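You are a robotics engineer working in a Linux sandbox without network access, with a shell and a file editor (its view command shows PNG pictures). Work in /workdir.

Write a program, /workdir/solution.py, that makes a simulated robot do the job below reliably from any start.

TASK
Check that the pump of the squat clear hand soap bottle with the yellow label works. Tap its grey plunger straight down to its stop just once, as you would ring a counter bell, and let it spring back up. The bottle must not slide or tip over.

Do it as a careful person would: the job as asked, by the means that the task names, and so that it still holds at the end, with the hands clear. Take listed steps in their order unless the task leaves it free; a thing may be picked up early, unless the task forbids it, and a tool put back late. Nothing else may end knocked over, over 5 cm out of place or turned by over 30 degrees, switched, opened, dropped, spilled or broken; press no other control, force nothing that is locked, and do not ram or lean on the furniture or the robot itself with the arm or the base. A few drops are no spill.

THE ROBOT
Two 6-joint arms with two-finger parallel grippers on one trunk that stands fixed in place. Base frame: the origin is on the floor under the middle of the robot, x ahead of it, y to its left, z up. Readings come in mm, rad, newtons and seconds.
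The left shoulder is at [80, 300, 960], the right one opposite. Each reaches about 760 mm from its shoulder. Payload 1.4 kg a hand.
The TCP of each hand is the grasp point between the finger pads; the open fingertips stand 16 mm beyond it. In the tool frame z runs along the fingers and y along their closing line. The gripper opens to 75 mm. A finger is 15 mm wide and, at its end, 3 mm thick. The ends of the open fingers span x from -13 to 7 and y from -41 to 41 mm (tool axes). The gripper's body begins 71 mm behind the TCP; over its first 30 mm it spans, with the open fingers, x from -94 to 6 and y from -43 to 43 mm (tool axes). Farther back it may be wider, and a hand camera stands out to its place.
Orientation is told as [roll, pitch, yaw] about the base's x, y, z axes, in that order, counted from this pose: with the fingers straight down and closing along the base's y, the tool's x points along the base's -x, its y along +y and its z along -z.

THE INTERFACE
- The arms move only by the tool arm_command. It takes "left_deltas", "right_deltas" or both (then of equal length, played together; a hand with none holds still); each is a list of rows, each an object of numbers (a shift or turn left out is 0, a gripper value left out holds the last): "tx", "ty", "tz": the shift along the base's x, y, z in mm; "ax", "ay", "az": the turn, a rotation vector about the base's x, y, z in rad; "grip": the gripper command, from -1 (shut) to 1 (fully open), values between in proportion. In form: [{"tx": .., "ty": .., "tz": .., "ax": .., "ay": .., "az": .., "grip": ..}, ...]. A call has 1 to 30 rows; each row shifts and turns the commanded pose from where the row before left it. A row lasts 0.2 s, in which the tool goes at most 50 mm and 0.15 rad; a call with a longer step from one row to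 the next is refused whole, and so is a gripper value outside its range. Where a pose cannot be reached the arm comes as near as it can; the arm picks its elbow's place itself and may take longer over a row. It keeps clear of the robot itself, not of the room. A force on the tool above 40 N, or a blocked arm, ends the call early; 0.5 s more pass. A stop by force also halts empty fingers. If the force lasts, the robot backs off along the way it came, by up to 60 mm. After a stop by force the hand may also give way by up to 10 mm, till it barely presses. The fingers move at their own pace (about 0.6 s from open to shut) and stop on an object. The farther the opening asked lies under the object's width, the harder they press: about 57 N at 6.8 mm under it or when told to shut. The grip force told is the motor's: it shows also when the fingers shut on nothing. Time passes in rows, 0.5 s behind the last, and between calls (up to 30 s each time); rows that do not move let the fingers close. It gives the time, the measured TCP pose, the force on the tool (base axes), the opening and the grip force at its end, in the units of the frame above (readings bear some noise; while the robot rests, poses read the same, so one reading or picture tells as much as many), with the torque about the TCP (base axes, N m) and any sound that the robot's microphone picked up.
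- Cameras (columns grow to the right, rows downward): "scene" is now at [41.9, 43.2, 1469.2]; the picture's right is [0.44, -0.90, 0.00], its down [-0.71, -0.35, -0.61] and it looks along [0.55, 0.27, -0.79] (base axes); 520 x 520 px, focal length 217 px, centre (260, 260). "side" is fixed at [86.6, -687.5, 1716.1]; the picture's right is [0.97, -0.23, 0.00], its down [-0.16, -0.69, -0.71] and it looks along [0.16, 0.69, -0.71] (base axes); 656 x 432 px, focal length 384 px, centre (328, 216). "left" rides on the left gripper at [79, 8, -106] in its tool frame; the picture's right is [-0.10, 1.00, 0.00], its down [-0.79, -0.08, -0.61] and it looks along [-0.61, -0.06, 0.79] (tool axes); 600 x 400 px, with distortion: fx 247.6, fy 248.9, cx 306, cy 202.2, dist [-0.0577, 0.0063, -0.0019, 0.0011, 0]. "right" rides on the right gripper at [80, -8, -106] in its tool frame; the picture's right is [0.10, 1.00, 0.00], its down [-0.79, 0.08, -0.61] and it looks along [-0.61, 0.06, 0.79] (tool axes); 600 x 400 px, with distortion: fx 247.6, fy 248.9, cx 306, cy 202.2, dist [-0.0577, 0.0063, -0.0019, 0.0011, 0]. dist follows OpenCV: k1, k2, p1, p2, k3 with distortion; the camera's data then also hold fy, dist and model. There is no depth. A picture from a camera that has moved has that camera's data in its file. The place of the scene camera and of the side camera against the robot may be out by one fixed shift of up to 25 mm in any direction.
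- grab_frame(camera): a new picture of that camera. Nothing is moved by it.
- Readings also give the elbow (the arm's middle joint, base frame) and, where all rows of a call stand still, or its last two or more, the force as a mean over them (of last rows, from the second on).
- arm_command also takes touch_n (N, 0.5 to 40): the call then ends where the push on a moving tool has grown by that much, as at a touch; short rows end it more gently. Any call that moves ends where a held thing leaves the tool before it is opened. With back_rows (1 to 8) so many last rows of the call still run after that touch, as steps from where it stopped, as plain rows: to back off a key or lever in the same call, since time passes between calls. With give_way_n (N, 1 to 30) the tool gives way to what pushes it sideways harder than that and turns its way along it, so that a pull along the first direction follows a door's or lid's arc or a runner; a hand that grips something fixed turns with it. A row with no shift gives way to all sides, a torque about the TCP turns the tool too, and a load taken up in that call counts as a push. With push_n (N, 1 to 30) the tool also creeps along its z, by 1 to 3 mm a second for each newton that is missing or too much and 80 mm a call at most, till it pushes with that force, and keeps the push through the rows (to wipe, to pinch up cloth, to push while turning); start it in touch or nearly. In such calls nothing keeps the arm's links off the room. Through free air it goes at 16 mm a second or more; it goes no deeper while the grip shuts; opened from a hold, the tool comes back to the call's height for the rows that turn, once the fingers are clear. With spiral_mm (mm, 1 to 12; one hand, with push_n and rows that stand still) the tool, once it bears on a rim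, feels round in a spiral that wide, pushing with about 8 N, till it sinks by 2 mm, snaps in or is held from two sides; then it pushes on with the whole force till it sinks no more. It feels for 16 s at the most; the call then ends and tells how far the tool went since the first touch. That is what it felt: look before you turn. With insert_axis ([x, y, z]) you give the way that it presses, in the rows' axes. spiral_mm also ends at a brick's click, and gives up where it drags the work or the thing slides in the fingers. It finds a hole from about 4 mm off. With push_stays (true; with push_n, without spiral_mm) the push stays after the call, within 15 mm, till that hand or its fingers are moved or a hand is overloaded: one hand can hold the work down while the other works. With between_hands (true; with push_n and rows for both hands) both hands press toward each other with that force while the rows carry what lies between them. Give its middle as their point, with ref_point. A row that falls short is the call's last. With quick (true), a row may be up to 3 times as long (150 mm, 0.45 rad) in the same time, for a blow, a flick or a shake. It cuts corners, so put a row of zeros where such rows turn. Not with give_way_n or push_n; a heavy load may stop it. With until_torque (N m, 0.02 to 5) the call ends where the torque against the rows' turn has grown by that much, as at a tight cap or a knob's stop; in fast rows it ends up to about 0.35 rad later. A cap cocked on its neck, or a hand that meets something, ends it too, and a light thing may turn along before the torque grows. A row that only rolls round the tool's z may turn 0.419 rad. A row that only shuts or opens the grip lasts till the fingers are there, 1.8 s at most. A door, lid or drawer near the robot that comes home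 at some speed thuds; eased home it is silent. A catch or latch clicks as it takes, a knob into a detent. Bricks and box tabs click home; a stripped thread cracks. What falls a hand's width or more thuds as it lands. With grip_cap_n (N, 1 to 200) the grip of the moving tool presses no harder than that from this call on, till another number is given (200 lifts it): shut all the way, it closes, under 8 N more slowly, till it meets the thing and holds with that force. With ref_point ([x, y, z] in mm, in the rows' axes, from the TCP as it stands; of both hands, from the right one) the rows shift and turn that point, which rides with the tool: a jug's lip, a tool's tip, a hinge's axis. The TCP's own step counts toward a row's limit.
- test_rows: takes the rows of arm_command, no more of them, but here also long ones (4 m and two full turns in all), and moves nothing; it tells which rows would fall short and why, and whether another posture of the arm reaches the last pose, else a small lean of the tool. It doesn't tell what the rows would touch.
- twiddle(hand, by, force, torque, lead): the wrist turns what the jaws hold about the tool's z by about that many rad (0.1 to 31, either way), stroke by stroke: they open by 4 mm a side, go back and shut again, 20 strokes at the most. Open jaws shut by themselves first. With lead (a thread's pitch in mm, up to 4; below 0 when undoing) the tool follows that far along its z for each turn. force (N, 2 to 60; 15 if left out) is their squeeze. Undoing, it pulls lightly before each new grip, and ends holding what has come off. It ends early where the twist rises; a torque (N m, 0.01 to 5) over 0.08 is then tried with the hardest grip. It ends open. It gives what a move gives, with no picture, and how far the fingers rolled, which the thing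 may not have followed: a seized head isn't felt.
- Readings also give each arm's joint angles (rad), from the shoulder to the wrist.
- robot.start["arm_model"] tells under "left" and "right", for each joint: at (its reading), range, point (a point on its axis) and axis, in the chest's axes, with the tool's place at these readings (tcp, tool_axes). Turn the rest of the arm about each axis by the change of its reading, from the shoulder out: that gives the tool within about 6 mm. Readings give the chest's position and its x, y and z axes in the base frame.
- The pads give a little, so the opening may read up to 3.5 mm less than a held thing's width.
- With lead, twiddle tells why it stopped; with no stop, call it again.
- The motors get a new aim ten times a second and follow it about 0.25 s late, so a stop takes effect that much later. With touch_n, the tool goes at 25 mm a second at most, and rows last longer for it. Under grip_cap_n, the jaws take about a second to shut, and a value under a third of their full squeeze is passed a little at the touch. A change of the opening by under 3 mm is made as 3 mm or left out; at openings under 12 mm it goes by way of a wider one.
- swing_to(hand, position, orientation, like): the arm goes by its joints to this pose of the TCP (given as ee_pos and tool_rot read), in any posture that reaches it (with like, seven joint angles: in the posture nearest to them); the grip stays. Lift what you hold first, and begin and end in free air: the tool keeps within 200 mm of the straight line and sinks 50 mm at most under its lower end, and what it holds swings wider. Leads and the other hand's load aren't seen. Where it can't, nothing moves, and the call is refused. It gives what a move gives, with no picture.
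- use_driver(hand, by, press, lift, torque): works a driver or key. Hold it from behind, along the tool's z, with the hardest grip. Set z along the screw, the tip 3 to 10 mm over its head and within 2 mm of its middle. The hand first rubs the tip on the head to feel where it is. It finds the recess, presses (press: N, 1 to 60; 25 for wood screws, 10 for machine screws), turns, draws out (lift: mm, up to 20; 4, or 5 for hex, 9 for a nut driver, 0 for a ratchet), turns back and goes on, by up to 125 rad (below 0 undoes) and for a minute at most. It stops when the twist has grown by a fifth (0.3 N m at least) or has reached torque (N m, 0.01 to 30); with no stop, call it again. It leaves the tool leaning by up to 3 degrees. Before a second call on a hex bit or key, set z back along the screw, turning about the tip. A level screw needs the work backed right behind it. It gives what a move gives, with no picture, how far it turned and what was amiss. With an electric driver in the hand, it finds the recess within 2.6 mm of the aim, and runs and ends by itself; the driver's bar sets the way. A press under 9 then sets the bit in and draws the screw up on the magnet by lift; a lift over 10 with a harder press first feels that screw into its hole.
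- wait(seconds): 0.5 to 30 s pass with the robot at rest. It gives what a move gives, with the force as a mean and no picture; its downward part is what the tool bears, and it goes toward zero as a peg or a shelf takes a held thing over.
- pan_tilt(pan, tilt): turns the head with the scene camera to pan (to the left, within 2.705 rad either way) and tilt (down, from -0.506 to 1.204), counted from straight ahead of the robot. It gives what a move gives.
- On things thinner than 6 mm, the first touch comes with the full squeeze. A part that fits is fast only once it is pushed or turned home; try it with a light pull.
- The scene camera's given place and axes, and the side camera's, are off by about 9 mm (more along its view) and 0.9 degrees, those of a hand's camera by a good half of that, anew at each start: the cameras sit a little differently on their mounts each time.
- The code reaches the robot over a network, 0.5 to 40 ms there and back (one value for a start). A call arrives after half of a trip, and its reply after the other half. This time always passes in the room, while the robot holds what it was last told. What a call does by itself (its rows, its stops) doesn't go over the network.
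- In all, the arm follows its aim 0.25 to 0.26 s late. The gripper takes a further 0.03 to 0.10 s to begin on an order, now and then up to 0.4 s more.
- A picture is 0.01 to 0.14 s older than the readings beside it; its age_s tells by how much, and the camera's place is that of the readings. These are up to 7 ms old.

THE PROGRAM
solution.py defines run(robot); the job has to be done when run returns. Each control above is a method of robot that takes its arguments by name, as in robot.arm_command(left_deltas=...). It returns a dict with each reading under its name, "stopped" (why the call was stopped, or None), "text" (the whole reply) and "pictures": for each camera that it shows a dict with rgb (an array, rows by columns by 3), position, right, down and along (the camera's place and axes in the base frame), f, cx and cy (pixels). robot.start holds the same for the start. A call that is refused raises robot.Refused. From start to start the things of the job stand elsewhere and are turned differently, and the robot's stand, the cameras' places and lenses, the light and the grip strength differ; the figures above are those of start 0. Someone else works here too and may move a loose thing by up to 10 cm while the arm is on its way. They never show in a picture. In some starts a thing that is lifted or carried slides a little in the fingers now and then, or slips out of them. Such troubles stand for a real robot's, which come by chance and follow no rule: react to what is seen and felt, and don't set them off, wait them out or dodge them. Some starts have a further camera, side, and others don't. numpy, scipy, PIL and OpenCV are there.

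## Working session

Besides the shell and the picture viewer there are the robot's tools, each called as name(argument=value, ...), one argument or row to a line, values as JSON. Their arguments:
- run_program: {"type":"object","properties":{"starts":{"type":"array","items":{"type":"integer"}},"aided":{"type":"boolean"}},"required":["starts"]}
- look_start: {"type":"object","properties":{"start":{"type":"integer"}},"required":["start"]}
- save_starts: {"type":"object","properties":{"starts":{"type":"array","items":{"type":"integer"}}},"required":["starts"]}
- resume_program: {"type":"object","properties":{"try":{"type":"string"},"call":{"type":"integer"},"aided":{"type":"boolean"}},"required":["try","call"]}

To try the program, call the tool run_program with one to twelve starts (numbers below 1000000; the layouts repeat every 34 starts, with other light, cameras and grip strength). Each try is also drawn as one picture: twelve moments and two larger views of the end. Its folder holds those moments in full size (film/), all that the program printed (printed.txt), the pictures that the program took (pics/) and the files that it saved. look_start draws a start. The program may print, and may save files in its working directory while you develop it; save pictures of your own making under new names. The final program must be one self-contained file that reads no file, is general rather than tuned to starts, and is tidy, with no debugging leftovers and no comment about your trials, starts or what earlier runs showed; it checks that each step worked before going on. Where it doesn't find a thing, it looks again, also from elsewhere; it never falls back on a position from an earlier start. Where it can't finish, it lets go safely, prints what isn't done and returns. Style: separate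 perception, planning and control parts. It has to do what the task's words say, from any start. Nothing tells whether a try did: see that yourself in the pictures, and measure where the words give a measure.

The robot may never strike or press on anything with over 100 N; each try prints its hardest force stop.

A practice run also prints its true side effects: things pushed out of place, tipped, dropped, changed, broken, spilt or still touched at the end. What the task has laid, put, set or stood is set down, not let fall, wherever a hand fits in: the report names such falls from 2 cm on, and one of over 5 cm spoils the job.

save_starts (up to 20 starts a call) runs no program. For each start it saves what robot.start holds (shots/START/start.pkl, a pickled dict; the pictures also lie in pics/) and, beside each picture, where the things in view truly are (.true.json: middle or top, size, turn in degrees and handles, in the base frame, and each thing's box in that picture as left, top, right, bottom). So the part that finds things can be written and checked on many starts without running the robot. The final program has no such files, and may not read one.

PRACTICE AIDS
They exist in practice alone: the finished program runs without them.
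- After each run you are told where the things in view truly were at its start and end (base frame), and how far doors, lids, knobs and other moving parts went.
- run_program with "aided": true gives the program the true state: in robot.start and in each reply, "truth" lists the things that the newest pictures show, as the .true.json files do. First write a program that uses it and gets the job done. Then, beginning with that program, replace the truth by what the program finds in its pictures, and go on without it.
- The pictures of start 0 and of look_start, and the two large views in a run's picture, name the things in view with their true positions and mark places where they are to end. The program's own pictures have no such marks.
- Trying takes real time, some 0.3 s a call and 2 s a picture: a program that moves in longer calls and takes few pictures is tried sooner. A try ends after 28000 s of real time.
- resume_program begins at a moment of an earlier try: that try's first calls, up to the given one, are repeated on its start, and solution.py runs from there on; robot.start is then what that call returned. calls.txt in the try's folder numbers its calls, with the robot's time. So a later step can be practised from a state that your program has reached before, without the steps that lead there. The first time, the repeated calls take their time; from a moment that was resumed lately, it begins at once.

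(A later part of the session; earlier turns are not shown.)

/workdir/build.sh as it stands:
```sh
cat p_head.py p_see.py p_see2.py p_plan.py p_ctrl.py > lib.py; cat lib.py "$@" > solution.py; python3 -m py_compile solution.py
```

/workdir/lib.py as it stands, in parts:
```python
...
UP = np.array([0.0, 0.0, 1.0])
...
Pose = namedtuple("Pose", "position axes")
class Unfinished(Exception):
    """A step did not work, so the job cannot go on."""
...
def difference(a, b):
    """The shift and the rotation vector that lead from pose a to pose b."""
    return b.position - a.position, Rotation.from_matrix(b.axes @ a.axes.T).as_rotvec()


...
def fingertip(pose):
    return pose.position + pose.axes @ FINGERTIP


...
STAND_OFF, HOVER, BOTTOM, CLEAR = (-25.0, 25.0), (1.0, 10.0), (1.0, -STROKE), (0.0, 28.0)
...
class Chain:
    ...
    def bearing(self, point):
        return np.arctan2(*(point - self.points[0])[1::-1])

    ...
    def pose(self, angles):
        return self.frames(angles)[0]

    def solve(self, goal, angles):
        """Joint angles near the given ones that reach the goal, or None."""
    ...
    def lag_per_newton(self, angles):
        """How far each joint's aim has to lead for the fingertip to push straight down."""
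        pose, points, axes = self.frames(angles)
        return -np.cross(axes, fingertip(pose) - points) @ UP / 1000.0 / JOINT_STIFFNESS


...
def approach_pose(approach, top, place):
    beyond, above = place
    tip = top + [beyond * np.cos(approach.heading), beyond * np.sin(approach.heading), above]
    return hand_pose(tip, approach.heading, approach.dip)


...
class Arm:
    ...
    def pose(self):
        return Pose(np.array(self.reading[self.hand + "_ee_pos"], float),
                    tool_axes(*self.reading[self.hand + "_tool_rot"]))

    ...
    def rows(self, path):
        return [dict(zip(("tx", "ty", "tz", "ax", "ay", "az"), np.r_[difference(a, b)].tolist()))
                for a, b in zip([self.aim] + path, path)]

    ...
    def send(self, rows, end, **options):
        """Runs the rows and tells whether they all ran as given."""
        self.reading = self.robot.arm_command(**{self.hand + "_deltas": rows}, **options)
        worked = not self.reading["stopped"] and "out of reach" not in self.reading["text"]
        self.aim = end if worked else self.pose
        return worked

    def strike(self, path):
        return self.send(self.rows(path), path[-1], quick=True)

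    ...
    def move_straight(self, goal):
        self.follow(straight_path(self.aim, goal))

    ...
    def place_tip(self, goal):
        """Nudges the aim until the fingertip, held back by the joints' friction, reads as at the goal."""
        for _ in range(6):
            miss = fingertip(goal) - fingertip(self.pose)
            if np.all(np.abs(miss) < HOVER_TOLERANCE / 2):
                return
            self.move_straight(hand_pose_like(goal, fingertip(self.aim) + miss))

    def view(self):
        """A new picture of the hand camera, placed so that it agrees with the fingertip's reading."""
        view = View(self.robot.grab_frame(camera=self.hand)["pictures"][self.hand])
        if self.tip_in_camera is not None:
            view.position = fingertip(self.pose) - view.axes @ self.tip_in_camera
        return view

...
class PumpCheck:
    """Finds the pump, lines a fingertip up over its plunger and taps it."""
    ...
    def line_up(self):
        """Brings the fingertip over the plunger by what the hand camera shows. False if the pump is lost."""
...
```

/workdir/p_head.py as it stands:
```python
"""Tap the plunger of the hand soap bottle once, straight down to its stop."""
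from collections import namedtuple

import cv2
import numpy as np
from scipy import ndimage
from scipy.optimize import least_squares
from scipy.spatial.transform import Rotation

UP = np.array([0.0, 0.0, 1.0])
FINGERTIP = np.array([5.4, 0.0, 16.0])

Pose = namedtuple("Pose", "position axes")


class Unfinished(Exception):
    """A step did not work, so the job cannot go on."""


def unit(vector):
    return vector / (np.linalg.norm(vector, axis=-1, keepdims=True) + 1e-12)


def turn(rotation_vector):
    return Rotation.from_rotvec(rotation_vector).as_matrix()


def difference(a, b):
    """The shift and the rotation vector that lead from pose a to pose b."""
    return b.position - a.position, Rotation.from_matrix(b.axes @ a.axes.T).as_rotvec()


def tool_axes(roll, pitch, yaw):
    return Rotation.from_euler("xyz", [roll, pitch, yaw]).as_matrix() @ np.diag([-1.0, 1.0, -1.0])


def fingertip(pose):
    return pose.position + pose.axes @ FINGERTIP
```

run_program(
  starts=[6],
  aided=true,
)

```text
start 6: the program crashed; ended at 38 s after 41 calls; force stops 0; side effects: spilled 5 ml or g; clear pump is still touched; picture: runs/010_start6/film.png
truly, at the start (base frame, mm): grey hand soap pump middle [643.0, 19.0, 1074.0], slid to -0.0 (shut 0.0, open 12.0); hand soap bottle middle [645.0, 20.0, 980.0], turned -76.0 degrees; odds drawer middle [507.0, 174.0, 748.0], slid to 0.0 (shut 0.0, open 400.0); utensil drawer middle [507.0, -373.0, 748.0], slid to 0.0 (shut 0.0, open 400.0)
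truly, at the end (base frame, mm): grey hand soap pump middle [644.0, 20.0, 1073.0], slid to 1.3 (shut 0.0, open 12.0); hand soap bottle middle [646.0, 20.0, 981.0], turned -75.0 degrees; utensil drawer middle [507.0, -373.0, 748.0], slid to 0.0 (shut 0.0, open 400.0); odds drawer middle [507.0, 174.0, 748.0], slid to 0.0 (shut 0.0, open 400.0)
truly, parts that move: grey hand soap pump slides from 0 (shut) to 12 (open) mm: -0 at the start, -0 to 1.4 on the way, 1.3 at the end; odds drawer slides from 0 (shut) to 400 (open) mm: 0 at the start, 0 to 0 on the way, 0 at the end; utensil drawer slides from 0 (shut) to 400 (open) mm: 0 at the start, 0 to 0 on the way, 0 at the end
0.19 [] F12.0 False dt2.30 err [-0.005  0.101  0.069  0.225 -0.02   0.002] d-1.0 0.8 Fz 1.9 cart [120.128   0.391]
0.205 [] F13.2 False dt1.40 err [-0.001  0.084  0.123  0.203 -0.037  0.014] d-0.4 1.4 Fz 0.8 cart [129.46    0.401]
0.22 [] F14.4 False dt1.60 err [-0.001  0.09   0.136  0.219 -0.058  0.019] d-0.6 1.2 Fz 2.3 cart [139.348   0.431]
Traceback (most recent call last):
  File "solution.py", line 767, in run
    step()
    ~~~~^^
  File "solution.py", line 653, in perform
    if self.line_up() and self.tap():
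                          ~~~~~~~~^^
  File "solution.py", line 783, in tap
    a.strike([c.pose(.3*qs[-1]+.7*clear),c.pose(clear)]); a.place_tip(goal)
                               ~~^~~~~~
TypeError: unsupported operand type(s) for *: 'float' and 'NoneType'
```

```bash
cd /workdir; for r in 006_start1 006_start6; do echo $r; grep -A1 "^left" runs/$r/printed.txt | grep -v '^--' | tail -20 | paste - - | sed -E 's/cmd \[[^]]*\]//; s/\[\[.*\]\]//; s/ +/ /g' | cut -c1-260; done; echo; grep -E "^left|^---" runs/005_start1/printed.txt | tail -16| sed -E 's/cmd \[[^]]*\]//; s/\[\[.*\]\]//; s/ +/ /g; s/q \[[^]]*\]//' | cut -c1-170
```

```text
006_start1
 F 6 tip [1.24 0.79 3.08] dq [ 0. 0.02 0.02 0.04 0.02 -0.01] []	left t 10.0 err [ 3.6 -0.8 33.4] rot [-1.6 -7.3 -1.1] F [1.2, 0.6, 7.3] [(6.1, )]
 F 9 tip [ 0.98 1.32 -1.07] dq [ 0. 0.03 0.02 0.08 0.03 -0.01] []	left t 11.0 err [ 5.2 -1. 42.5] rot [-2. -9.1 -1.5] F [2.4, 0.1, 8.2] [(7.7, )]
 F 11 tip [ 0.35 1.36 -3.22] dq [ 0.01 0.04 0.03 0.09 0.04 -0. ] []	left t 11.7 err [ 7.4 -2.1 50.5] rot [ -2.2 -11.2 -1.9] F [-0.9, -0.8, 7.5] [(10.1, )]
 F 13 tip [ 0.43 1.52 -6.4 ] dq [0. 0.05 0.05 0.1 0.04 0. ] []	left t 12.5 err [ 9.7 -2.9 59.2] rot [ -3. -13.4 -2.1] F [2.1, 0.1, 11.3] [(12.0, )]
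 F 15 tip [ 0.36 1.52 -8.66] dq [ 0. 0.06 0.04 0.15 0.05 -0.01] []	left t 13.2 err [11.8 -4.2 68.7] rot [ -3.5 -15.6 -2.7] F [-0.5, -0.6, 11.5] [(12.0, )]
 F 17 tip [ 0.41 0.86 -10.01] dq [ 0. 0.07 0.05 0.15 0.06 -0. ] []	left t 14.0 err [15.1 -4.8 78.9] rot [ -4. -17.6 -3.1] F [-1.4, -0.3, 13.4] [(12.0, )]
 F 19 tip [ -0.08 1.09 -10.65] dq [0. 0.08 0.07 0.16 0.07 0. ] []	left t 14.7 err [18.4 -6.1 89. ] rot [ -4.7 -19.8 -3.5] F [1.3, -1.1, 15.9] [(12.0, )]
 F 21 tip [ 0.01 0.93 -11.14] dq [0. 0.09 0.08 0.18 0.08 0. ] []	left t 15.4 err [ 24.3 -7.7 103.6] rot [ -5.7 -23.1 -4. ] F [0.0, -2.0, 17.2] [(12.0, )]
 F 24 tip [ -0.19 1.04 -12.07] dq [ 0. 0.1 0.09 0.22 0.09 -0. ] []	left t 16.2 err [ 30.6 -9.5 115.7] rot [ -6.8 -26.2 -4.6] F [-1.5, -0.7, 20.2] [(12.0, )]
 F 27 tip [ -0.46 0.68 -15.08] dq [0.01 0.11 0.1 0.24 0.11 0. ] []	left t 17.9 err [ 1.4 1.1 -3.8] rot [0.3 0.5 0.4] F [4.1, 1.0, 1.4] [(-0.0, )]
006_start6
 F 6 tip [-21.85 -14.51 -33.51] dq [ 0.01 0.17 -0.25 0.1 -0.06 -0.01] []	left t 9.7 err [-19.7 14.8 5.9] rot [ 1.2 -0.2 3.3] F [-3.1, 0.9, 0.0] [(-0.0, )]
 F 9 tip [-25.62 -19.03 -65.68] dq [ 0.01 0.16 -0.24 0.09 -0.05 -0. ] []	left t 10.4 err [-18.8 14.8 10.2] rot [ 1.2 -1. 3.3] F [-2.1, 1.0, 0.8] [(-0.0, )]
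 F 11 tip [-28.29 -21.49 -80.21] dq [ 0.01 0.17 -0.25 0.1 -0.06 -0. ] []	left t 11.1 err [-17.7 14.4 7.7] rot [ 1.4 -0.6 3.3] F [-2.1, 1.0, 0.6] [(-0.0, )]
 F 13 tip [ -31.04 -24.81 -101.2 ] dq [ 0.01 0.16 -0.24 0.09 -0.06 -0.01] []	left t 11.8 err [-17.5 13.3 9.6] rot [ 1.5 -1. 2.9] F [-8.5, 2.2, 0.5] [(-0.0, )]
 F 15 tip [ -33.85 -29.67 -117.3 ] dq [ 0.01 0.15 -0.23 0.09 -0.05 -0. ] []	left t 12.6 err [-19.7 13.8 6.2] rot [ 1.9 -0.2 2.9] F [-11.2, 2.4, -1.4] [(-0.0, )]
 F 17 tip [ -39.67 -36.94 -138.33] dq [ 0.01 0.15 -0.23 0.08 -0.05 -0. ] []	left t 13.3 err [-15.8 13.1 13.4] rot [ 1.7 -1.9 2.9] F [-9.4, 1.4, 1.2] [(-0.0, )]
 F 19 tip [ -42.13 -39.15 -148.15] dq [ 0.01 0.16 -0.22 0.09 -0.06 -0. ] []	left t 14.0 err [-9. 11.4 29. ] rot [ 1. -4.9 2.6] F [-9.0, 0.8, 3.3] [(-0.0, )]
 F 21 tip [ -42.8 -39.37 -149.08] dq [ 0.01 0.17 -0.21 0.12 -0.06 -0. ] []	left t 14.7 err [ 2.8 8.6 50.7] rot [-0. -9.5 2.3] F [-2.8, 0.5, 7.2] [(-0.0, )]
 F 24 tip [ -43.61 -39.35 -151.02] dq [ 0.01 0.19 -0.18 0.16 -0.05 0. ] []	left t 15.4 err [15.4 4.5 70. ] rot [ -0.8 -14.2 1.7] F [3.4, -0.7, 11.7] [(-0.0, )]
 F 27 tip [ -43.74 -40.17 -154.1 ] dq [ 0. 0.2 -0.15 0.19 -0.05 0.01] []	left t 17.3 err [-18.7 14.8 -6.3] rot [0.9 1.4 4.1] F [1.0, -0.5, -1.1] [(-0.0, )]

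left t 5.8 err [-1.1 1.1 6.7] rot [-0.4 -0.4 0.2] F [1.2, -1.0, 4.0]  None [(-0.0, )]
--- [12]
left t 7.0 err [ 36.9 -18.3 121.6] rot [-10.8 -21.5 0.3] F [-0.3, -0.2, 1.4]  stopped in row 1 (left hand): the arm was blocked (hand on something outside); the commanded
left t 7.8 err [-2.1 1.5 -3.9] rot [0.3 1.2 0.1] F [-0.6, 0.6, 0.3]  None [(0.0, )]
--- [7, 14]
left t 9.2 err [ 52.6 -25.4 144.9] rot [-13.4 -26.6 0.1] F [-0.4, -0.1, 2.7]  stopped in row 2 (left hand): the arm was blocked (hand on something outside); the commanded
left t 10.0 err [-0.1 -0.2 -4.1] rot [0.3 1.2 0.2] F [2.3, -1.5, 2.0]  None [(0.2, )]
--- [8, 16]
left t 11.4 err [ 70.6 -22.3 146.4] rot [-12.8 -28.4 2.1] F [1.2, -0.1, 2.6]  stopped in row 2 (left hand): the arm was blocked (hand on something outside); the commanded
left t 12.1 err [-1.8 1.6 -7.6] rot [0.9 1.7 0.1] F [2.2, -2.6, -1.2]  None [(0.1, )]
--- [9, 18]
left t 13.6 err [ 81.8 -36.4 165.9] rot [-15.8 -33.1 0.8] F [-1.5, 1.5, 2.4]  stopped in row 2 (left hand): the arm was blocked (hand on something outside); the commanded
left t 14.3 err [-1.1 -0.6 -4.6] rot [ 0.7 1.5 -0.3] F [3.2, -1.9, 2.5]  None [(0.6, )]
--- [10, 20]
left t 15.7 err [ 95.6 -45.8 187.8] rot [-18.6 -37.8 0. ] F [-2.0, 1.2, 1.4]  stopped in row 2 (left hand): the arm was blocked (hand on something outside); the commanded
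left t 16.6 err [-0.7 0.4 -6.7] rot [ 0.9 2. -0.2] F [-0.7, -0.6, 0.2]  None [(2.2, )]
```

```bash
cd /workdir; cat > e8.py <<'E'

def thing(r,n): return [t for t in r['truth'] if n in t['name']][0]
def tap(self):
    np.set_printoptions(suppress=True,precision=2,linewidth=200)
    a=self.arm; c=a.chain; a.view(); hd0=self.approach.heading
    for share in (0,.75):
      a.move_straight(approach_pose(self.approach,self.top,(0,22)))
      self.approach=self.approach._replace(heading=hd0+share*(c.bearing(self.top)-hd0))
      assert self.line_up(); goal=approach_pose(self.approach,self.top,HOVER); a.view()
      for D in (70,80,90,97,104,111,118,130,145):
        hover=a.pose; gap=fingertip(hover)[2]-self.top[2]
        start,bottom,clear=(c.solve(Pose(hover.position+(ab-gap)*UP,hover.axes),a.angles) for ab in(gap,-12,15))
        lag=c.lag_per_newton(bottom); F=D/np.linalg.norm(difference(c.pose(bottom),c.pose(bottom+10*lag))[0])*10; pk=bottom+lag*F
        qs=[start+f*(pk-start) for f in (.4,1)]; t0=a.reading['clock']
        ok=a.strike([c.pose(q) for q in qs]); r=a.reading
        print(D,'F%.1f L%.2f'%(F,F*lag.max()),ok,'err',(qs[-1]-a.angles)[1:5],'d%.0f'%(self.top[2]-fingertip(a.pose)[2]),thing(r,'pump')['now'],'cart',np.linalg.norm(difference(a.pose,c.pose(qs[-1])),axis=1))
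        a.strike([c.pose(.3*(qs[-1] if ok else bottom)+.7*clear),c.pose(clear)]); a.place_tip(goal)
        if not ok: break
    raise Unfinished('end')
PumpCheck.tap=tap
E
sh build.sh e8.py
```

```text
(no output)
```

run_program(
  starts=[6,1],
  aided=true,
)

```text
start 6: the program ran to its end; ended at 58 s after 92 calls; force stops 0; side effects: spilled 9 ml or g; something was spilt; picture: runs/011_start6/film.png
truly, at the start (base frame, mm): grey hand soap pump middle [643.0, 19.0, 1074.0], slid to -0.0 (shut 0.0, open 12.0); hand soap bottle middle [645.0, 20.0, 980.0], turned -76.0 degrees; odds drawer middle [507.0, 174.0, 748.0], slid to 0.0 (shut 0.0, open 400.0); utensil drawer middle [507.0, -373.0, 748.0], slid to 0.0 (shut 0.0, open 400.0)
truly, at the end (base frame, mm): grey hand soap pump middle [643.0, 19.0, 1074.0], slid to -0.0 (shut 0.0, open 12.0); hand soap bottle middle [645.0, 20.0, 980.0], turned -75.0 degrees; utensil drawer middle [507.0, -373.0, 748.0], slid to 0.0 (shut 0.0, open 400.0)
truly, parts that move: grey hand soap pump slides from 0 (shut) to 12 (open) mm: -0 at the start, -0 to 12 on the way, -0 at the end; odds drawer slides from 0 (shut) to 400 (open) mm: 0 at the start, 0 to 0 on the way, 0 at the end; utensil drawer slides from 0 (shut) to 400 (open) mm: 0 at the start, 0 to 0 on the way, 0 at the end
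70 F7.8 L0.12 True err [ 0.05  0.05  0.14 -0.02] d13 11.5 cart [69.68  0.23]
80 F8.9 L0.14 True err [ 0.06  0.05  0.15 -0.01] d13 11.1 cart [79.67  0.26]
90 F10.0 L0.16 True err [ 0.07  0.06  0.16 -0.02] d14 12.0 cart [87.76  0.28]
97 F10.8 L0.17 True err [ 0.09  0.04  0.18 -0.01] d14 12.0 cart [94.54  0.31]
104 F11.5 L0.18 False err [ 0.09  0.07  0.21 -0.02] d-1 0.4 cart [115.94   0.38]
70 F5.3 L0.13 False err [ 0.04  0.06  0.14 -0.  ] d-2 0.0 cart [85.08  0.23]
Not done: end

start 1: the program ran to its end; ended at 103 s after 179 calls; force stops 0; side effects: spilled 25 ml or g; something was spilt; picture: runs/011_start1/film.png
truly, at the start (base frame, mm): grey hand soap pump middle [500.0, 87.0, 1074.0], slid to -0.0 (shut 0.0, open 12.0); hand soap bottle middle [499.0, 85.0, 980.0], turned 165.0 degrees; odds drawer middle [507.0, 174.0, 748.0], slid to 0.0 (shut 0.0, open 400.0); utensil drawer middle [507.0, -373.0, 748.0], slid to 0.0 (shut 0.0, open 400.0)
truly, at the end (base frame, mm): grey hand soap pump middle [500.0, 87.0, 1074.0], slid to -0.0 (shut 0.0, open 12.0); hand soap bottle middle [499.0, 85.0, 980.0], turned 166.0 degrees; utensil drawer middle [507.0, -373.0, 748.0], slid to 0.0 (shut 0.0, open 400.0)
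truly, parts that move: grey hand soap pump slides from 0 (shut) to 12 (open) mm: -0 at the start, -0 to 12 on the way, -0 at the end; odds drawer slides from 0 (shut) to 400 (open) mm: 0 at the start, 0 to 0 on the way, 0 at the end; utensil drawer slides from 0 (shut) to 400 (open) mm: 0 at the start, 0 to 0 on the way, 0 at the end
70 F11.7 L0.15 True err [ 0.06  0.06  0.12 -0.06] d14 12.0 cart [67.99  0.25]
80 F13.4 L0.17 True err [ 0.07  0.07  0.14 -0.08] d15 12.0 cart [76.9   0.29]
90 F15.0 L0.19 True err [ 0.08  0.07  0.17 -0.09] d16 12.0 cart [85.9   0.33]
97 F16.3 L0.20 True err [ 0.08  0.09  0.17 -0.1 ] d17 12.0 cart [91.98  0.35]
104 F17.4 L0.22 True err [ 0.09  0.09  0.19 -0.1 ] d17 12.0 cart [98.81  0.37]
111 F18.7 L0.23 True err [ 0.09  0.1   0.17 -0.11] d17 12.0 cart [105.71   0.39]
118 F19.8 L0.24 True err [ 0.1   0.1   0.19 -0.11] d18 12.0 cart [111.73   0.41]
130 F22.0 L0.26 True err [ 0.12  0.09  0.24 -0.12] d21 12.0 cart [120.15   0.45]
145 F24.5 L0.30 True err [ 0.12  0.11  0.26 -0.14] d26 12.0 cart [130.51   0.51]
70 F6.6 L0.16 True err [ 0.05  0.05  0.14 -0.  ] d9 7.1 cart [73.53  0.23]
80 F7.6 L0.18 True err [ 0.05  0.05  0.16 -0.01] d12 9.5 cart [80.7   0.26]
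90 F8.5 L0.20 True err [ 0.06  0.05  0.19 -0.01] d13 10.1 cart [89.13  0.29]
97 F9.2 L0.22 True err [ 0.06  0.06  0.2  -0.01] d15 11.2 cart [94.47  0.31]
104 F9.9 L0.23 True err [ 0.07  0.04  0.22 -0.01] d16 11.7 cart [99.    0.34]
111 F10.5 L0.25 True err [ 0.07  0.06  0.21 -0.01] d17 12.0 cart [105.28   0.34]
118 F11.2 L0.26 True err [ 0.07  0.07  0.21 -0.02] d17 12.0 cart [111.35   0.36]
130 F12.2 L0.29 False err [ 0.09  0.06  0.33 -0.02] d-0 1.1 cart [139.47   0.48]
Not done: end
```

```bash
cd /workdir; cat > e8.py <<'E'

def thing(r,n): return [t for t in r['truth'] if n in t['name']][0]
def tap(self):
    np.set_printoptions(suppress=True,precision=2,linewidth=200)
    a=self.arm; c=a.chain; a.view(); hd0=self.approach.heading
    for share in (.35,.8):
      a.move_straight(approach_pose(self.approach,self.top,(0,22)))
      self.approach=self.approach._replace(heading=hd0+share*(c.bearing(self.top)-hd0))
      assert self.line_up(); goal=approach_pose(self.approach,self.top,HOVER); a.view()
      for h,D in ((25,110),(25,140),(40,140),(40,170),(40,200),(25,190)):
        hover=a.pose; gap=fingertip(hover)[2]-self.top[2]
        start,bottom,clear=(c.solve(Pose(hover.position+(ab-gap)*UP,hover.axes),a.angles) for ab in(gap,-12,h))
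        if clear is None: print('no clear'); continue
        lag=c.lag_per_newton(bottom); F=D/np.linalg.norm(difference(c.pose(bottom),c.pose(bottom+10*lag))[0])*10; pk=bottom+lag*F
        a.strike([c.pose(clear)]); p0=a.pose; a0=a.aim
        qs=[start+f*(pk-start) for f in (0,.4,1)]; t0=a.reading['clock']
        ok=a.strike([c.pose(q) for q in qs]); r=a.reading
        print(h,D,'F%.1f L%.2f'%(F,F*lag.max()),ok,'dt%.1f'%(r['clock']-t0),'share %.3f'%(np.linalg.norm(a.pose.position-p0.position)/np.linalg.norm(c.pose(pk).position-a0.position)),'d%.0f'%(self.top[2]-fingertip(a.pose)[2]),thing(r,'pump')['now'],(fingertip(a.pose)-fingertip(hover))[:2],thing(r,'bottle')['tilt'])
        a.strike([c.pose(.4*(qs[-1] if ok else bottom)+.6*clear),c.pose(clear)]); a.place_tip(goal)
    raise Unfinished('end')
PumpCheck.tap=tap
E
sh build.sh e8.py
```

```text
(no output)
```

run_program(
  starts=[6],
  aided=true,
)

```text
start 6: the program ran to its end; ended at 116 s after 197 calls; force stops 0; side effects: spilled 20 ml or g; something was spilt; picture: runs/012_start6/film.png
truly, at the start (base frame, mm): grey hand soap pump middle [643.0, 19.0, 1074.0], slid to -0.0 (shut 0.0, open 12.0); hand soap bottle middle [645.0, 20.0, 980.0], turned -76.0 degrees; odds drawer middle [507.0, 174.0, 748.0], slid to 0.0 (shut 0.0, open 400.0); utensil drawer middle [507.0, -373.0, 748.0], slid to 0.0 (shut 0.0, open 400.0)
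truly, at the end (base frame, mm): grey hand soap pump middle [643.0, 18.0, 1074.0], slid to -0.0 (shut 0.0, open 12.0); hand soap bottle middle [645.0, 19.0, 980.0], turned -73.0 degrees; utensil drawer middle [507.0, -373.0, 748.0], slid to 0.0 (shut 0.0, open 400.0)
truly, parts that move: grey hand soap pump slides from 0 (shut) to 12 (open) mm: -0 at the start, -0 to 1.4 on the way, -0 at the end; odds drawer slides from 0 (shut) to 400 (open) mm: 0 at the start, 0 to 0 on the way, 0 at the end; utensil drawer slides from 0 (shut) to 400 (open) mm: 0 at the start, 0 to 0 on the way, 0 at the end
25 110 F9.8 L0.20 False dt1.6 share 0.129 d-2 -0.0 [1.4  0.02] 0
25 140 F12.7 L0.26 False dt1.7 share 0.069 d0 1.0 [2.1  1.83] 1
40 140 F12.7 L0.26 False dt1.8 share 0.157 d1 1.3 [ 4.02 -1.08] 1
40 170 F15.4 L0.31 False dt1.6 share 0.149 d0 1.4 [ 3.25 -1.04] 2
40 200 F18.1 L0.37 False dt1.6 share 0.120 d-5 -0.0 [ 2.69 -0.85] 1
25 190 F17.4 L0.35 False dt1.7 share 0.049 d-6 -0.0 [ 4.8  -0.58] 3
25 110 F8.3 L0.20 False dt1.6 share 0.077 d-4 -0.0 [ 7.58 -1.78] 2
25 140 F10.6 L0.26 False dt1.6 share 0.058 d-3 -0.0 [ 2.95 -4.91] 1
40 140 F10.7 L0.26 False dt1.6 share 0.145 d-0 1.3 [ 1.4  -0.09] 1
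40 170 F12.9 L0.31 False dt1.6 share 0.122 d-0 1.2 [4.4  0.54] 2
40 200 F15.3 L0.37 False dt1.6 share 0.101 d-4 -0.0 [3.32 0.53] 0
25 190 F14.6 L0.35 False dt1.7 share 0.080 d-2 -0.0 [10.76  2.27] 4
Not done: end
```

```bash
cd /workdir; cat > e8.py <<'E'

def thing(r,n): return [t for t in r['truth'] if n in t['name']][0]
def tap(self):
    np.set_printoptions(suppress=True,precision=2,linewidth=200)
    a=self.arm; c=a.chain; a.view(); hd0=self.approach.heading; shown=False
    for dip in (3,10):
      a.move_straight(approach_pose(self.approach,self.top,(0,22)))
      self.approach=self.approach._replace(heading=hd0+.75*(c.bearing(self.top)-hd0),dip=np.radians(dip))
      assert self.line_up(); goal=approach_pose(self.approach,self.top,HOVER); a.view()
      for D,fr,quick in ((30,(.4,1),1),(50,(.4,1),1),(70,(.4,1),1),(90,(.4,1),1),(70,(.3,.65,1),0),(100,(.25,.5,.75,1),0),(100,(.4,1,1,1),1)):
        hover=a.pose; gap=fingertip(hover)[2]-self.top[2]
        start,bottom,clear=(c.solve(Pose(hover.position+(ab-gap)*UP,hover.axes),a.angles) for ab in(gap,-12,18))
        lag=c.lag_per_newton(bottom); F=D/np.linalg.norm(difference(c.pose(bottom),c.pose(bottom+10*lag))[0])*10; pk=bottom+lag*F
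        qs=[start+f*(pk-start) for f in fr]; t0=a.reading['clock']; P=[c.pose(q) for q in qs]; q0=a.angles
        ok=a.send(a.rows(P),P[-1],quick=bool(quick)); r=a.reading
        print(dip,D,len(fr),quick,'F%.1f'%F,ok,'dt%.1f'%(r['clock']-t0),'d%.0f'%(self.top[2]-fingertip(a.pose)[2]),thing(r,'pump')['now'],'cmd',(pk-q0)[1:4],'moved',(a.angles-q0)[1:4],'F',r['left_ft_force'],r['left_moment'])
        if not ok and not shown: shown=True; print([l for l in r['text'].split('\n') if not l.startswith(('left_','right_','chest','head'))])
        a.strike([c.pose(.4*(qs[-1] if ok else bottom)+.6*clear),c.pose(clear)]); a.place_tip(goal)
    raise Unfinished('end')
PumpCheck.tap=tap
E
sh build.sh e8.py
```

```text
(no output)
```

run_program(
  starts=[6],
  aided=true,
)

```text
start 6: the program ran to its end; ended at 91 s after 163 calls; force stops 0; side effects: spilled 11 ml or g; something was spilt; picture: runs/013_start6/film.png
truly, at the start (base frame, mm): grey hand soap pump middle [643.0, 19.0, 1074.0], slid to -0.0 (shut 0.0, open 12.0); hand soap bottle middle [645.0, 20.0, 980.0], turned -76.0 degrees; odds drawer middle [507.0, 174.0, 748.0], slid to 0.0 (shut 0.0, open 400.0); utensil drawer middle [507.0, -373.0, 748.0], slid to 0.0 (shut 0.0, open 400.0)
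truly, at the end (base frame, mm): grey hand soap pump middle [643.0, 19.0, 1074.0], slid to -0.0 (shut 0.0, open 12.0); hand soap bottle middle [645.0, 20.0, 980.0], turned -75.0 degrees; utensil drawer middle [507.0, -373.0, 748.0], slid to 0.0 (shut 0.0, open 400.0)
truly, parts that move: grey hand soap pump slides from 0 (shut) to 12 (open) mm: -0 at the start, -0 to 8.6 on the way, -0 at the end; odds drawer slides from 0 (shut) to 400 (open) mm: 0 at the start, 0 to 0 on the way, 0 at the end; utensil drawer slides from 0 (shut) to 400 (open) mm: 0 at the start, 0 to 0 on the way, 0 at the end
3 30 2 1 F2.3 True dt1.7 d1 1.3 cmd [ 0.03  0.08 -0.03] moved [ 0.01  0.06 -0.08] F [-5.5, 2.4, 2.5] [0.0, -0.13, -0.04]
3 50 2 1 F3.8 True dt0.9 d4 3.3 cmd [0.04 0.09 0.02] moved [ 0.    0.05 -0.05] F [0.8, -0.4, 5.5] [0.03, 0.02, -0.05]
3 70 2 1 F5.3 True dt1.0 d8 6.5 cmd [0.06 0.1  0.05] moved [ 0.01  0.07 -0.08] F [-2.3, 0.8, 5.2] [0.05, -0.11, -0.06]
3 90 2 1 F6.8 False dt1.5 d-3 -0.0 cmd [0.07 0.12 0.08] moved [ 0.    0.07 -0.11] F [-0.3, -0.4, 0.2] [-0.04, -0.09, 0.04]
['clock: 34.8', "left joints allow a turn about the tool's z of: [1.92, -1.92]", 'stops so far: 1', 'stopped in row 2 (left hand): the arm was blocked (hand on something outside); the commanded pose is now the measured one']
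3 70 3 0 F5.3 True dt1.1 d9 6.8 cmd [0.05 0.11 0.04] moved [ 0.01  0.06 -0.06] F [-0.8, -0.2, 7.8] [0.05, -0.04, 0.01]
3 100 4 0 F7.6 False dt1.9 d-2 -0.0 cmd [0.07 0.11 0.11] moved [ 0.01  0.04 -0.09] F [0.3, -0.2, 0.4] [-0.07, -0.1, 0.01]
3 100 4 1 F7.7 False dt1.8 d-1 0.5 cmd [0.07 0.13 0.1 ] moved [ 0.    0.06 -0.1 ] F [1.4, -0.3, 1.6] [-0.07, -0.12, 0.02]
10 30 2 1 F2.4 True dt1.8 d4 3.9 cmd [ 0.01  0.11 -0.03] moved [-0.    0.08 -0.1 ] F [-2.5, 1.3, 3.7] [-0.02, -0.1, 0.01]
10 50 2 1 F4.0 True dt0.9 d7 6.4 cmd [0.03 0.12 0.  ] moved [ 0.    0.07 -0.08] F [4.3, -2.2, 6.1] [0.03, -0.02, 0.01]
10 70 2 1 F5.6 True dt1.0 d10 7.5 cmd [0.04 0.12 0.05] moved [ 0.01  0.05 -0.05] F [2.5, -1.5, 7.3] [-0.03, -0.05, 0.02]
10 90 2 1 F7.2 False dt1.5 d-1 0.3 cmd [0.05 0.15 0.06] moved [ 0.    0.08 -0.12] F [1.0, -0.9, 0.8] [-0.09, -0.26, 0.01]
10 70 3 0 F5.6 True dt1.1 d10 8.6 cmd [0.04 0.13 0.04] moved [ 0.    0.07 -0.09] F [5.3, -2.6, 8.7] [0.0, -0.07, -0.01]
Not done: row 1 steps farther than a row can; nothing moved
```

```bash
cd /workdir && ls && cat build.sh && cat p_head.py && cat p_plan.py
```

```text
__pycache__
build.sh
cam.py
chk.py
common.py
crops.py
e1.py
e2.py
e3.py
e4.py
e5.py
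e6.py
e7.py
e8.py
fing.py
fingfit.py
fits.pkl
hook.py
lib.py
mont.py
montage.py
p_ctrl.py
p_head.py
p_plan.py
p_see.py
p_see2.py
pics
plancheck.py
planmap.py
runs
s1.py
s2.py
shots
showlog.py
solution.py
start0
t1.py
t2.py
t3.py
t4.py
view
cat p_head.py p_see.py p_see2.py p_plan.py p_ctrl.py > lib.py; cat lib.py "$@" > solution.py; python3 -m py_compile solution.py
"""Tap the plunger of the hand soap bottle once, straight down to its stop."""
from collections import namedtuple

import cv2
import numpy as np
from scipy import ndimage
from scipy.optimize import least_squares
from scipy.spatial.transform import Rotation

UP = np.array([0.0, 0.0, 1.0])
FINGERTIP = np.array([5.4, 0.0, 16.0])

Pose = namedtuple("Pose", "position axes")


class Unfinished(Exception):
    """A step did not work, so the job cannot go on."""


def unit(vector):
    return vector / (np.linalg.norm(vector, axis=-1, keepdims=True) + 1e-12)


def turn(rotation_vector):
    return Rotation.from_rotvec(rotation_vector).as_matrix()


def difference(a, b):
    """The shift and the rotation vector that lead from pose a to pose b."""
    return b.position - a.position, Rotation.from_matrix(b.axes @ a.axes.T).as_rotvec()


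def tool_axes(roll, pitch, yaw):
    return Rotation.from_euler("xyz", [roll, pitch, yaw]).as_matrix() @ np.diag([-1.0, 1.0, -1.0])


def fingertip(pose):
    return pose.position + pose.axes @ FINGERTIP


# ---------------------------------------------------------------- planning

JOINT_STIFFNESS = np.array([80.0, 80.0, 80.0, 10.0, 10.0, 10.0])   # N m / rad
TAP_DIPS, LOOK_DIP = np.radians([8.0, 3.0]), np.radians(35.0)
TAP_FORCE = 15.0
MOST_JOINT_LAG = 0.225
MOST_OUTWARD_SWING = 45.0
LOOK_BACK, LOOK_HEIGHT, LOOK_REACH = 85.0, 55.0, 540.0
# Places of the fingertip: how far beyond the plunger's middle and how far above it.
STAND_OFF, HOVER, BOTTOM, CLEAR = (-25.0, 25.0), (1.0, 10.0), (1.0, -STROKE), (0.0, 28.0)
HOVER_TOLERANCE = np.array([2.2, 2.2, 4.0])

Approach = namedtuple("Approach", "hand heading dip")


class Chain:
    """The kinematics of one arm, in the base frame."""

    def __init__(self, start, hand):
        model = start["arm_model"][hand]
        chest, origin = np.array(start["chest axes"]).T, np.array(start["chest position"])
        self.joints = joints = [i for i, axis in enumerate(model["axis"]) if np.any(axis)]
        self.home = np.array(model["at"])[joints]
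        self.low, self.high = np.array(model["range"])[joints].T
        self.points = np.array(model["point"])[joints] @ chest.T + origin
        self.axes = unit(np.array(model["axis"])[joints] @ chest.T)
        tool = Rotation.from_matrix(np.array(model["tool_axes"]).T).as_matrix()
        self.tool = Pose(chest @ model["tcp"] + origin, chest @ tool)
        self.span = np.linalg.norm(np.diff(self.points[1:4], axis=0), axis=1).sum()
        self.outward = np.sign(self.points[0][1])

    def distance(self, point):
        return np.linalg.norm((point - self.points[0])[:2])

    def bearing(self, point):
        return np.arctan2(*(point - self.points[0])[1::-1])

    def swing(self, points):
        """How far points lie outward of the shoulder, where a wall may be."""
        return self.outward * (points[..., 1] - self.points[0][1])

    def frames(self, angles):
        """The tool's pose, and a point on each joint's axis and that axis."""
        rotation, shift, points, axes = np.eye(3), np.zeros(3), [], []
        for point, axis, change in zip(self.points, self.axes, angles - self.home):
            points.append(rotation @ point + shift)
            axes.append(rotation @ axis)
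            step = turn(axis * change)
            shift = shift + rotation @ (point - step @ point)
            rotation = rotation @ step
        pose = Pose(rotation @ self.tool.position + shift, rotation @ self.tool.axes)
        return pose, np.array(points), np.array(axes)

    def pose(self, angles):
        return self.frames(angles)[0]

    def solve(self, goal, angles):
        """Joint angles near the given ones that reach the goal, or None."""
        lever = 300.0
        for _ in range(80):
            pose, points, axes = self.frames(angles)
            shift, rotation = difference(pose, goal)
            error = np.r_[shift, lever * rotation]
            if np.linalg.norm(error) < 0.05:
                return angles
            jacobian = np.c_[np.cross(axes, pose.position - points), lever * axes].T
            step = np.linalg.solve(jacobian.T @ jacobian + 25.0 * np.eye(6), jacobian.T @ error)
            angles = np.clip(angles + step * min(1.0, 0.3 / np.abs(step).max()), self.low, self.high)
        return None

    def stretch(self, angles):
        points = self.frames(angles)[1]
        return np.linalg.norm(points[3] - points[1]) / self.span

    def is_easy(self, angles):
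        """Whether the posture keeps off the joints' ends and full stretch, with the elbow tucked in."""
        return (angles is not None and np.minimum(angles - self.low, self.high - angles).min() > 0.22
                and self.stretch(angles) < 0.98 and self.swing(self.frames(angles)[1][2]) < MOST_OUTWARD_SWING)

    def lag_per_newton(self, angles):
        """How far each joint's aim has to lead for the fingertip to push straight down."""
        pose, points, axes = self.frames(angles)
        return -np.cross(axes, fingertip(pose) - points) @ UP / 1000.0 / JOINT_STIFFNESS


def hand_pose(tip, heading, dip):
    """The pose with the fingertip at the given place and the fingers dipping below the level."""
    axes = tool_axes(0.0, dip - np.pi / 2, heading)
    return Pose(tip - axes @ FINGERTIP, axes)


def hand_pose_like(pose, tip):
    return Pose(tip - pose.axes @ FINGERTIP, pose.axes)


def raised_pose(chain):
    """Over the hand's starting place, with all of the hand higher than the bottle."""
    tip = np.r_[chain.tool.position[:2], PLUNGER_HEIGHT + LOOK_HEIGHT]
    return hand_pose(tip, chain.bearing(tip), LOOK_DIP)


def search_places():
    """Places on the counter in front of the robot whose surroundings together cover the arms' reach."""
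    return grid([470.0, 630.0], [130.0, -130.0], [PLUNGER_HEIGHT])


def look_pose(chain, approach, top):
    """Short of the bottle and higher than it, with the pump in the hand camera's view.

    Near the shoulder, the hand is turned towards the approach, which keeps the elbow in.
    """
    bearing, distance = chain.bearing(top), chain.distance(top)
    heading = bearing + (approach.heading - bearing) * np.interp(distance, [420.0, 580.0], [0.5, 0.0])
    back = max(LOOK_BACK, distance - LOOK_REACH)
    return hand_pose(top + [-back * np.cos(heading), -back * np.sin(heading), LOOK_HEIGHT], heading, LOOK_DIP)


def approach_pose(approach, top, place):
    beyond, above = place
    tip = top + [beyond * np.cos(approach.heading), beyond * np.sin(approach.heading), above]
    return hand_pose(tip, approach.heading, approach.dip)


def can_follow(chain, approach, top, other_hand):
    """Whether the arm gets to its look and on through the stroke in easy postures, clear of the other hand."""
    look = look_pose(chain, approach, top)
    angles, looking = (chain.solve(pose, chain.home) for pose in (raised_pose(chain), look))
    if angles is None or looking is None:
        return False
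    transit = joint_path(chain, angles, looking)
    stand_off, *stroke = (approach_pose(approach, top, place) for place in (STAND_OFF, CLEAR, BOTTOM))
    for step, pose in enumerate(transit + straight_path(look, stand_off) + stroke, 1):
        angles = chain.solve(pose, angles)
        if not chain.is_easy(angles):
            return False
        wrist = chain.frames(angles)[1][3:]
        if np.linalg.norm((wrist - other_hand)[:, :2], axis=1).min() < 190.0:
            return False
        if step >= len(transit) and chain.swing(wrist).max() > MOST_OUTWARD_SWING:
            return False
    return True


def choose_approach(chains, hands, top, present_hand=None):
    """The hand and its heading and dip for the tap, or None if the plunger is out of reach.

    The hand stays nearly level, with the wrist bent sideways: that shortens the lever on the wrist's soft
    pitch joint. The nearer arm, with its forearm on the side of the robot's middle, comes first.
    """
    options = []
    for hand, chain in chains.items():
        for dip in TAP_DIPS:
            angles = chain.home
            for bend in np.radians(np.arange(-60, 61, 4)):
                approach = Approach(hand, chain.bearing(top) + chain.outward * bend, dip)
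                bottom = chain.solve(approach_pose(approach, top, BOTTOM), angles)
                if chain.is_easy(bottom):
                    angles = bottom
                    softness = max(np.abs(chain.lag_per_newton(bottom)).max() * TAP_FORCE / MOST_JOINT_LAG, 0.8)
                    cost = (softness + 0.3 * (bend < 0) + 0.1 * (dip < TAP_DIPS[0])
                            + chain.distance(top) / 1000.0 - 0.3 * (hand == present_hand))
                    options.append((cost, approach))
    for _, approach in sorted(options):
        other_hand = next(place for hand, place in hands.items() if hand != approach.hand)
        if can_follow(chains[approach.hand], approach, top, other_hand):
            return approach
    return None


def fit_to_reach(chain, approach, top, angles):
    """The approach with the wrist unbent as far as it takes to reach the plunger."""
    for heading in np.linspace(approach.heading, chain.bearing(top), 16):
        eased = approach._replace(heading=heading)
        highest = chain.solve(approach_pose(eased, top, CLEAR), angles)
        if highest is not None and chain.stretch(highest) < 0.988:
            return eased
    raise Unfinished("the plunger is out of the arm's reach")


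def step_count(shift, rotation):
    return max(1, int(np.ceil(max(np.linalg.norm(shift) / 35.0, np.linalg.norm(rotation) / 0.11))))


def straight_path(start, goal):
    shift, rotation = difference(start, goal)
    count = step_count(shift, rotation)
    return [Pose(start.position + shift * part, turn(rotation * part) @ start.axes)
            for part in np.arange(1, count + 1) / count]


def joint_path(chain, start, goal):
    """Poses on the way between two postures, each joint turning evenly."""
    corners = [chain.pose(angles) for angles in np.linspace(start, goal, 9)]
    longest = np.max([np.linalg.norm(difference(a, b), axis=1) for a, b in zip(corners, corners[1:])], axis=0)
    return [chain.pose(angles) for angles in np.linspace(start, goal, step_count(*(8 * longest)) + 1)[1:]]


def tap_paths(chain, hover, angles, top):
    """The aims for the blow, for a further push and for the way back, from a hover over the plunger's top.

    The soft joints push only as their aims lead them, so the aims run ahead by the lag that the force needs.
    Where that lag would count as a blocked arm, it is held for a moment only.
    """
    gap = fingertip(hover)[2] - top[2]
    start, bottom, clear = (chain.solve(Pose(hover.position + (above - gap) * UP, hover.axes), angles)
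                            for above in (gap, BOTTOM[1], CLEAR[1]))
    if start is None or bottom is None or clear is None:
        raise Unfinished("the stroke is out of the arm's reach")
    lag = chain.lag_per_newton(bottom)
    lasting_force = MOST_JOINT_LAG / np.abs(lag).max()

    def push(force):
        return [bottom + force * lag] + [bottom + lasting_force * lag] * int(force > lasting_force)

    blow = push(TAP_FORCE)
    paths = [0.6 * start + 0.4 * blow[0]] + blow, push(TAP_FORCE + 6.0), [0.3 * blow[-1] + 0.7 * clear, clear]
    return [[chain.pose(aim) for aim in path] for path in paths]
```

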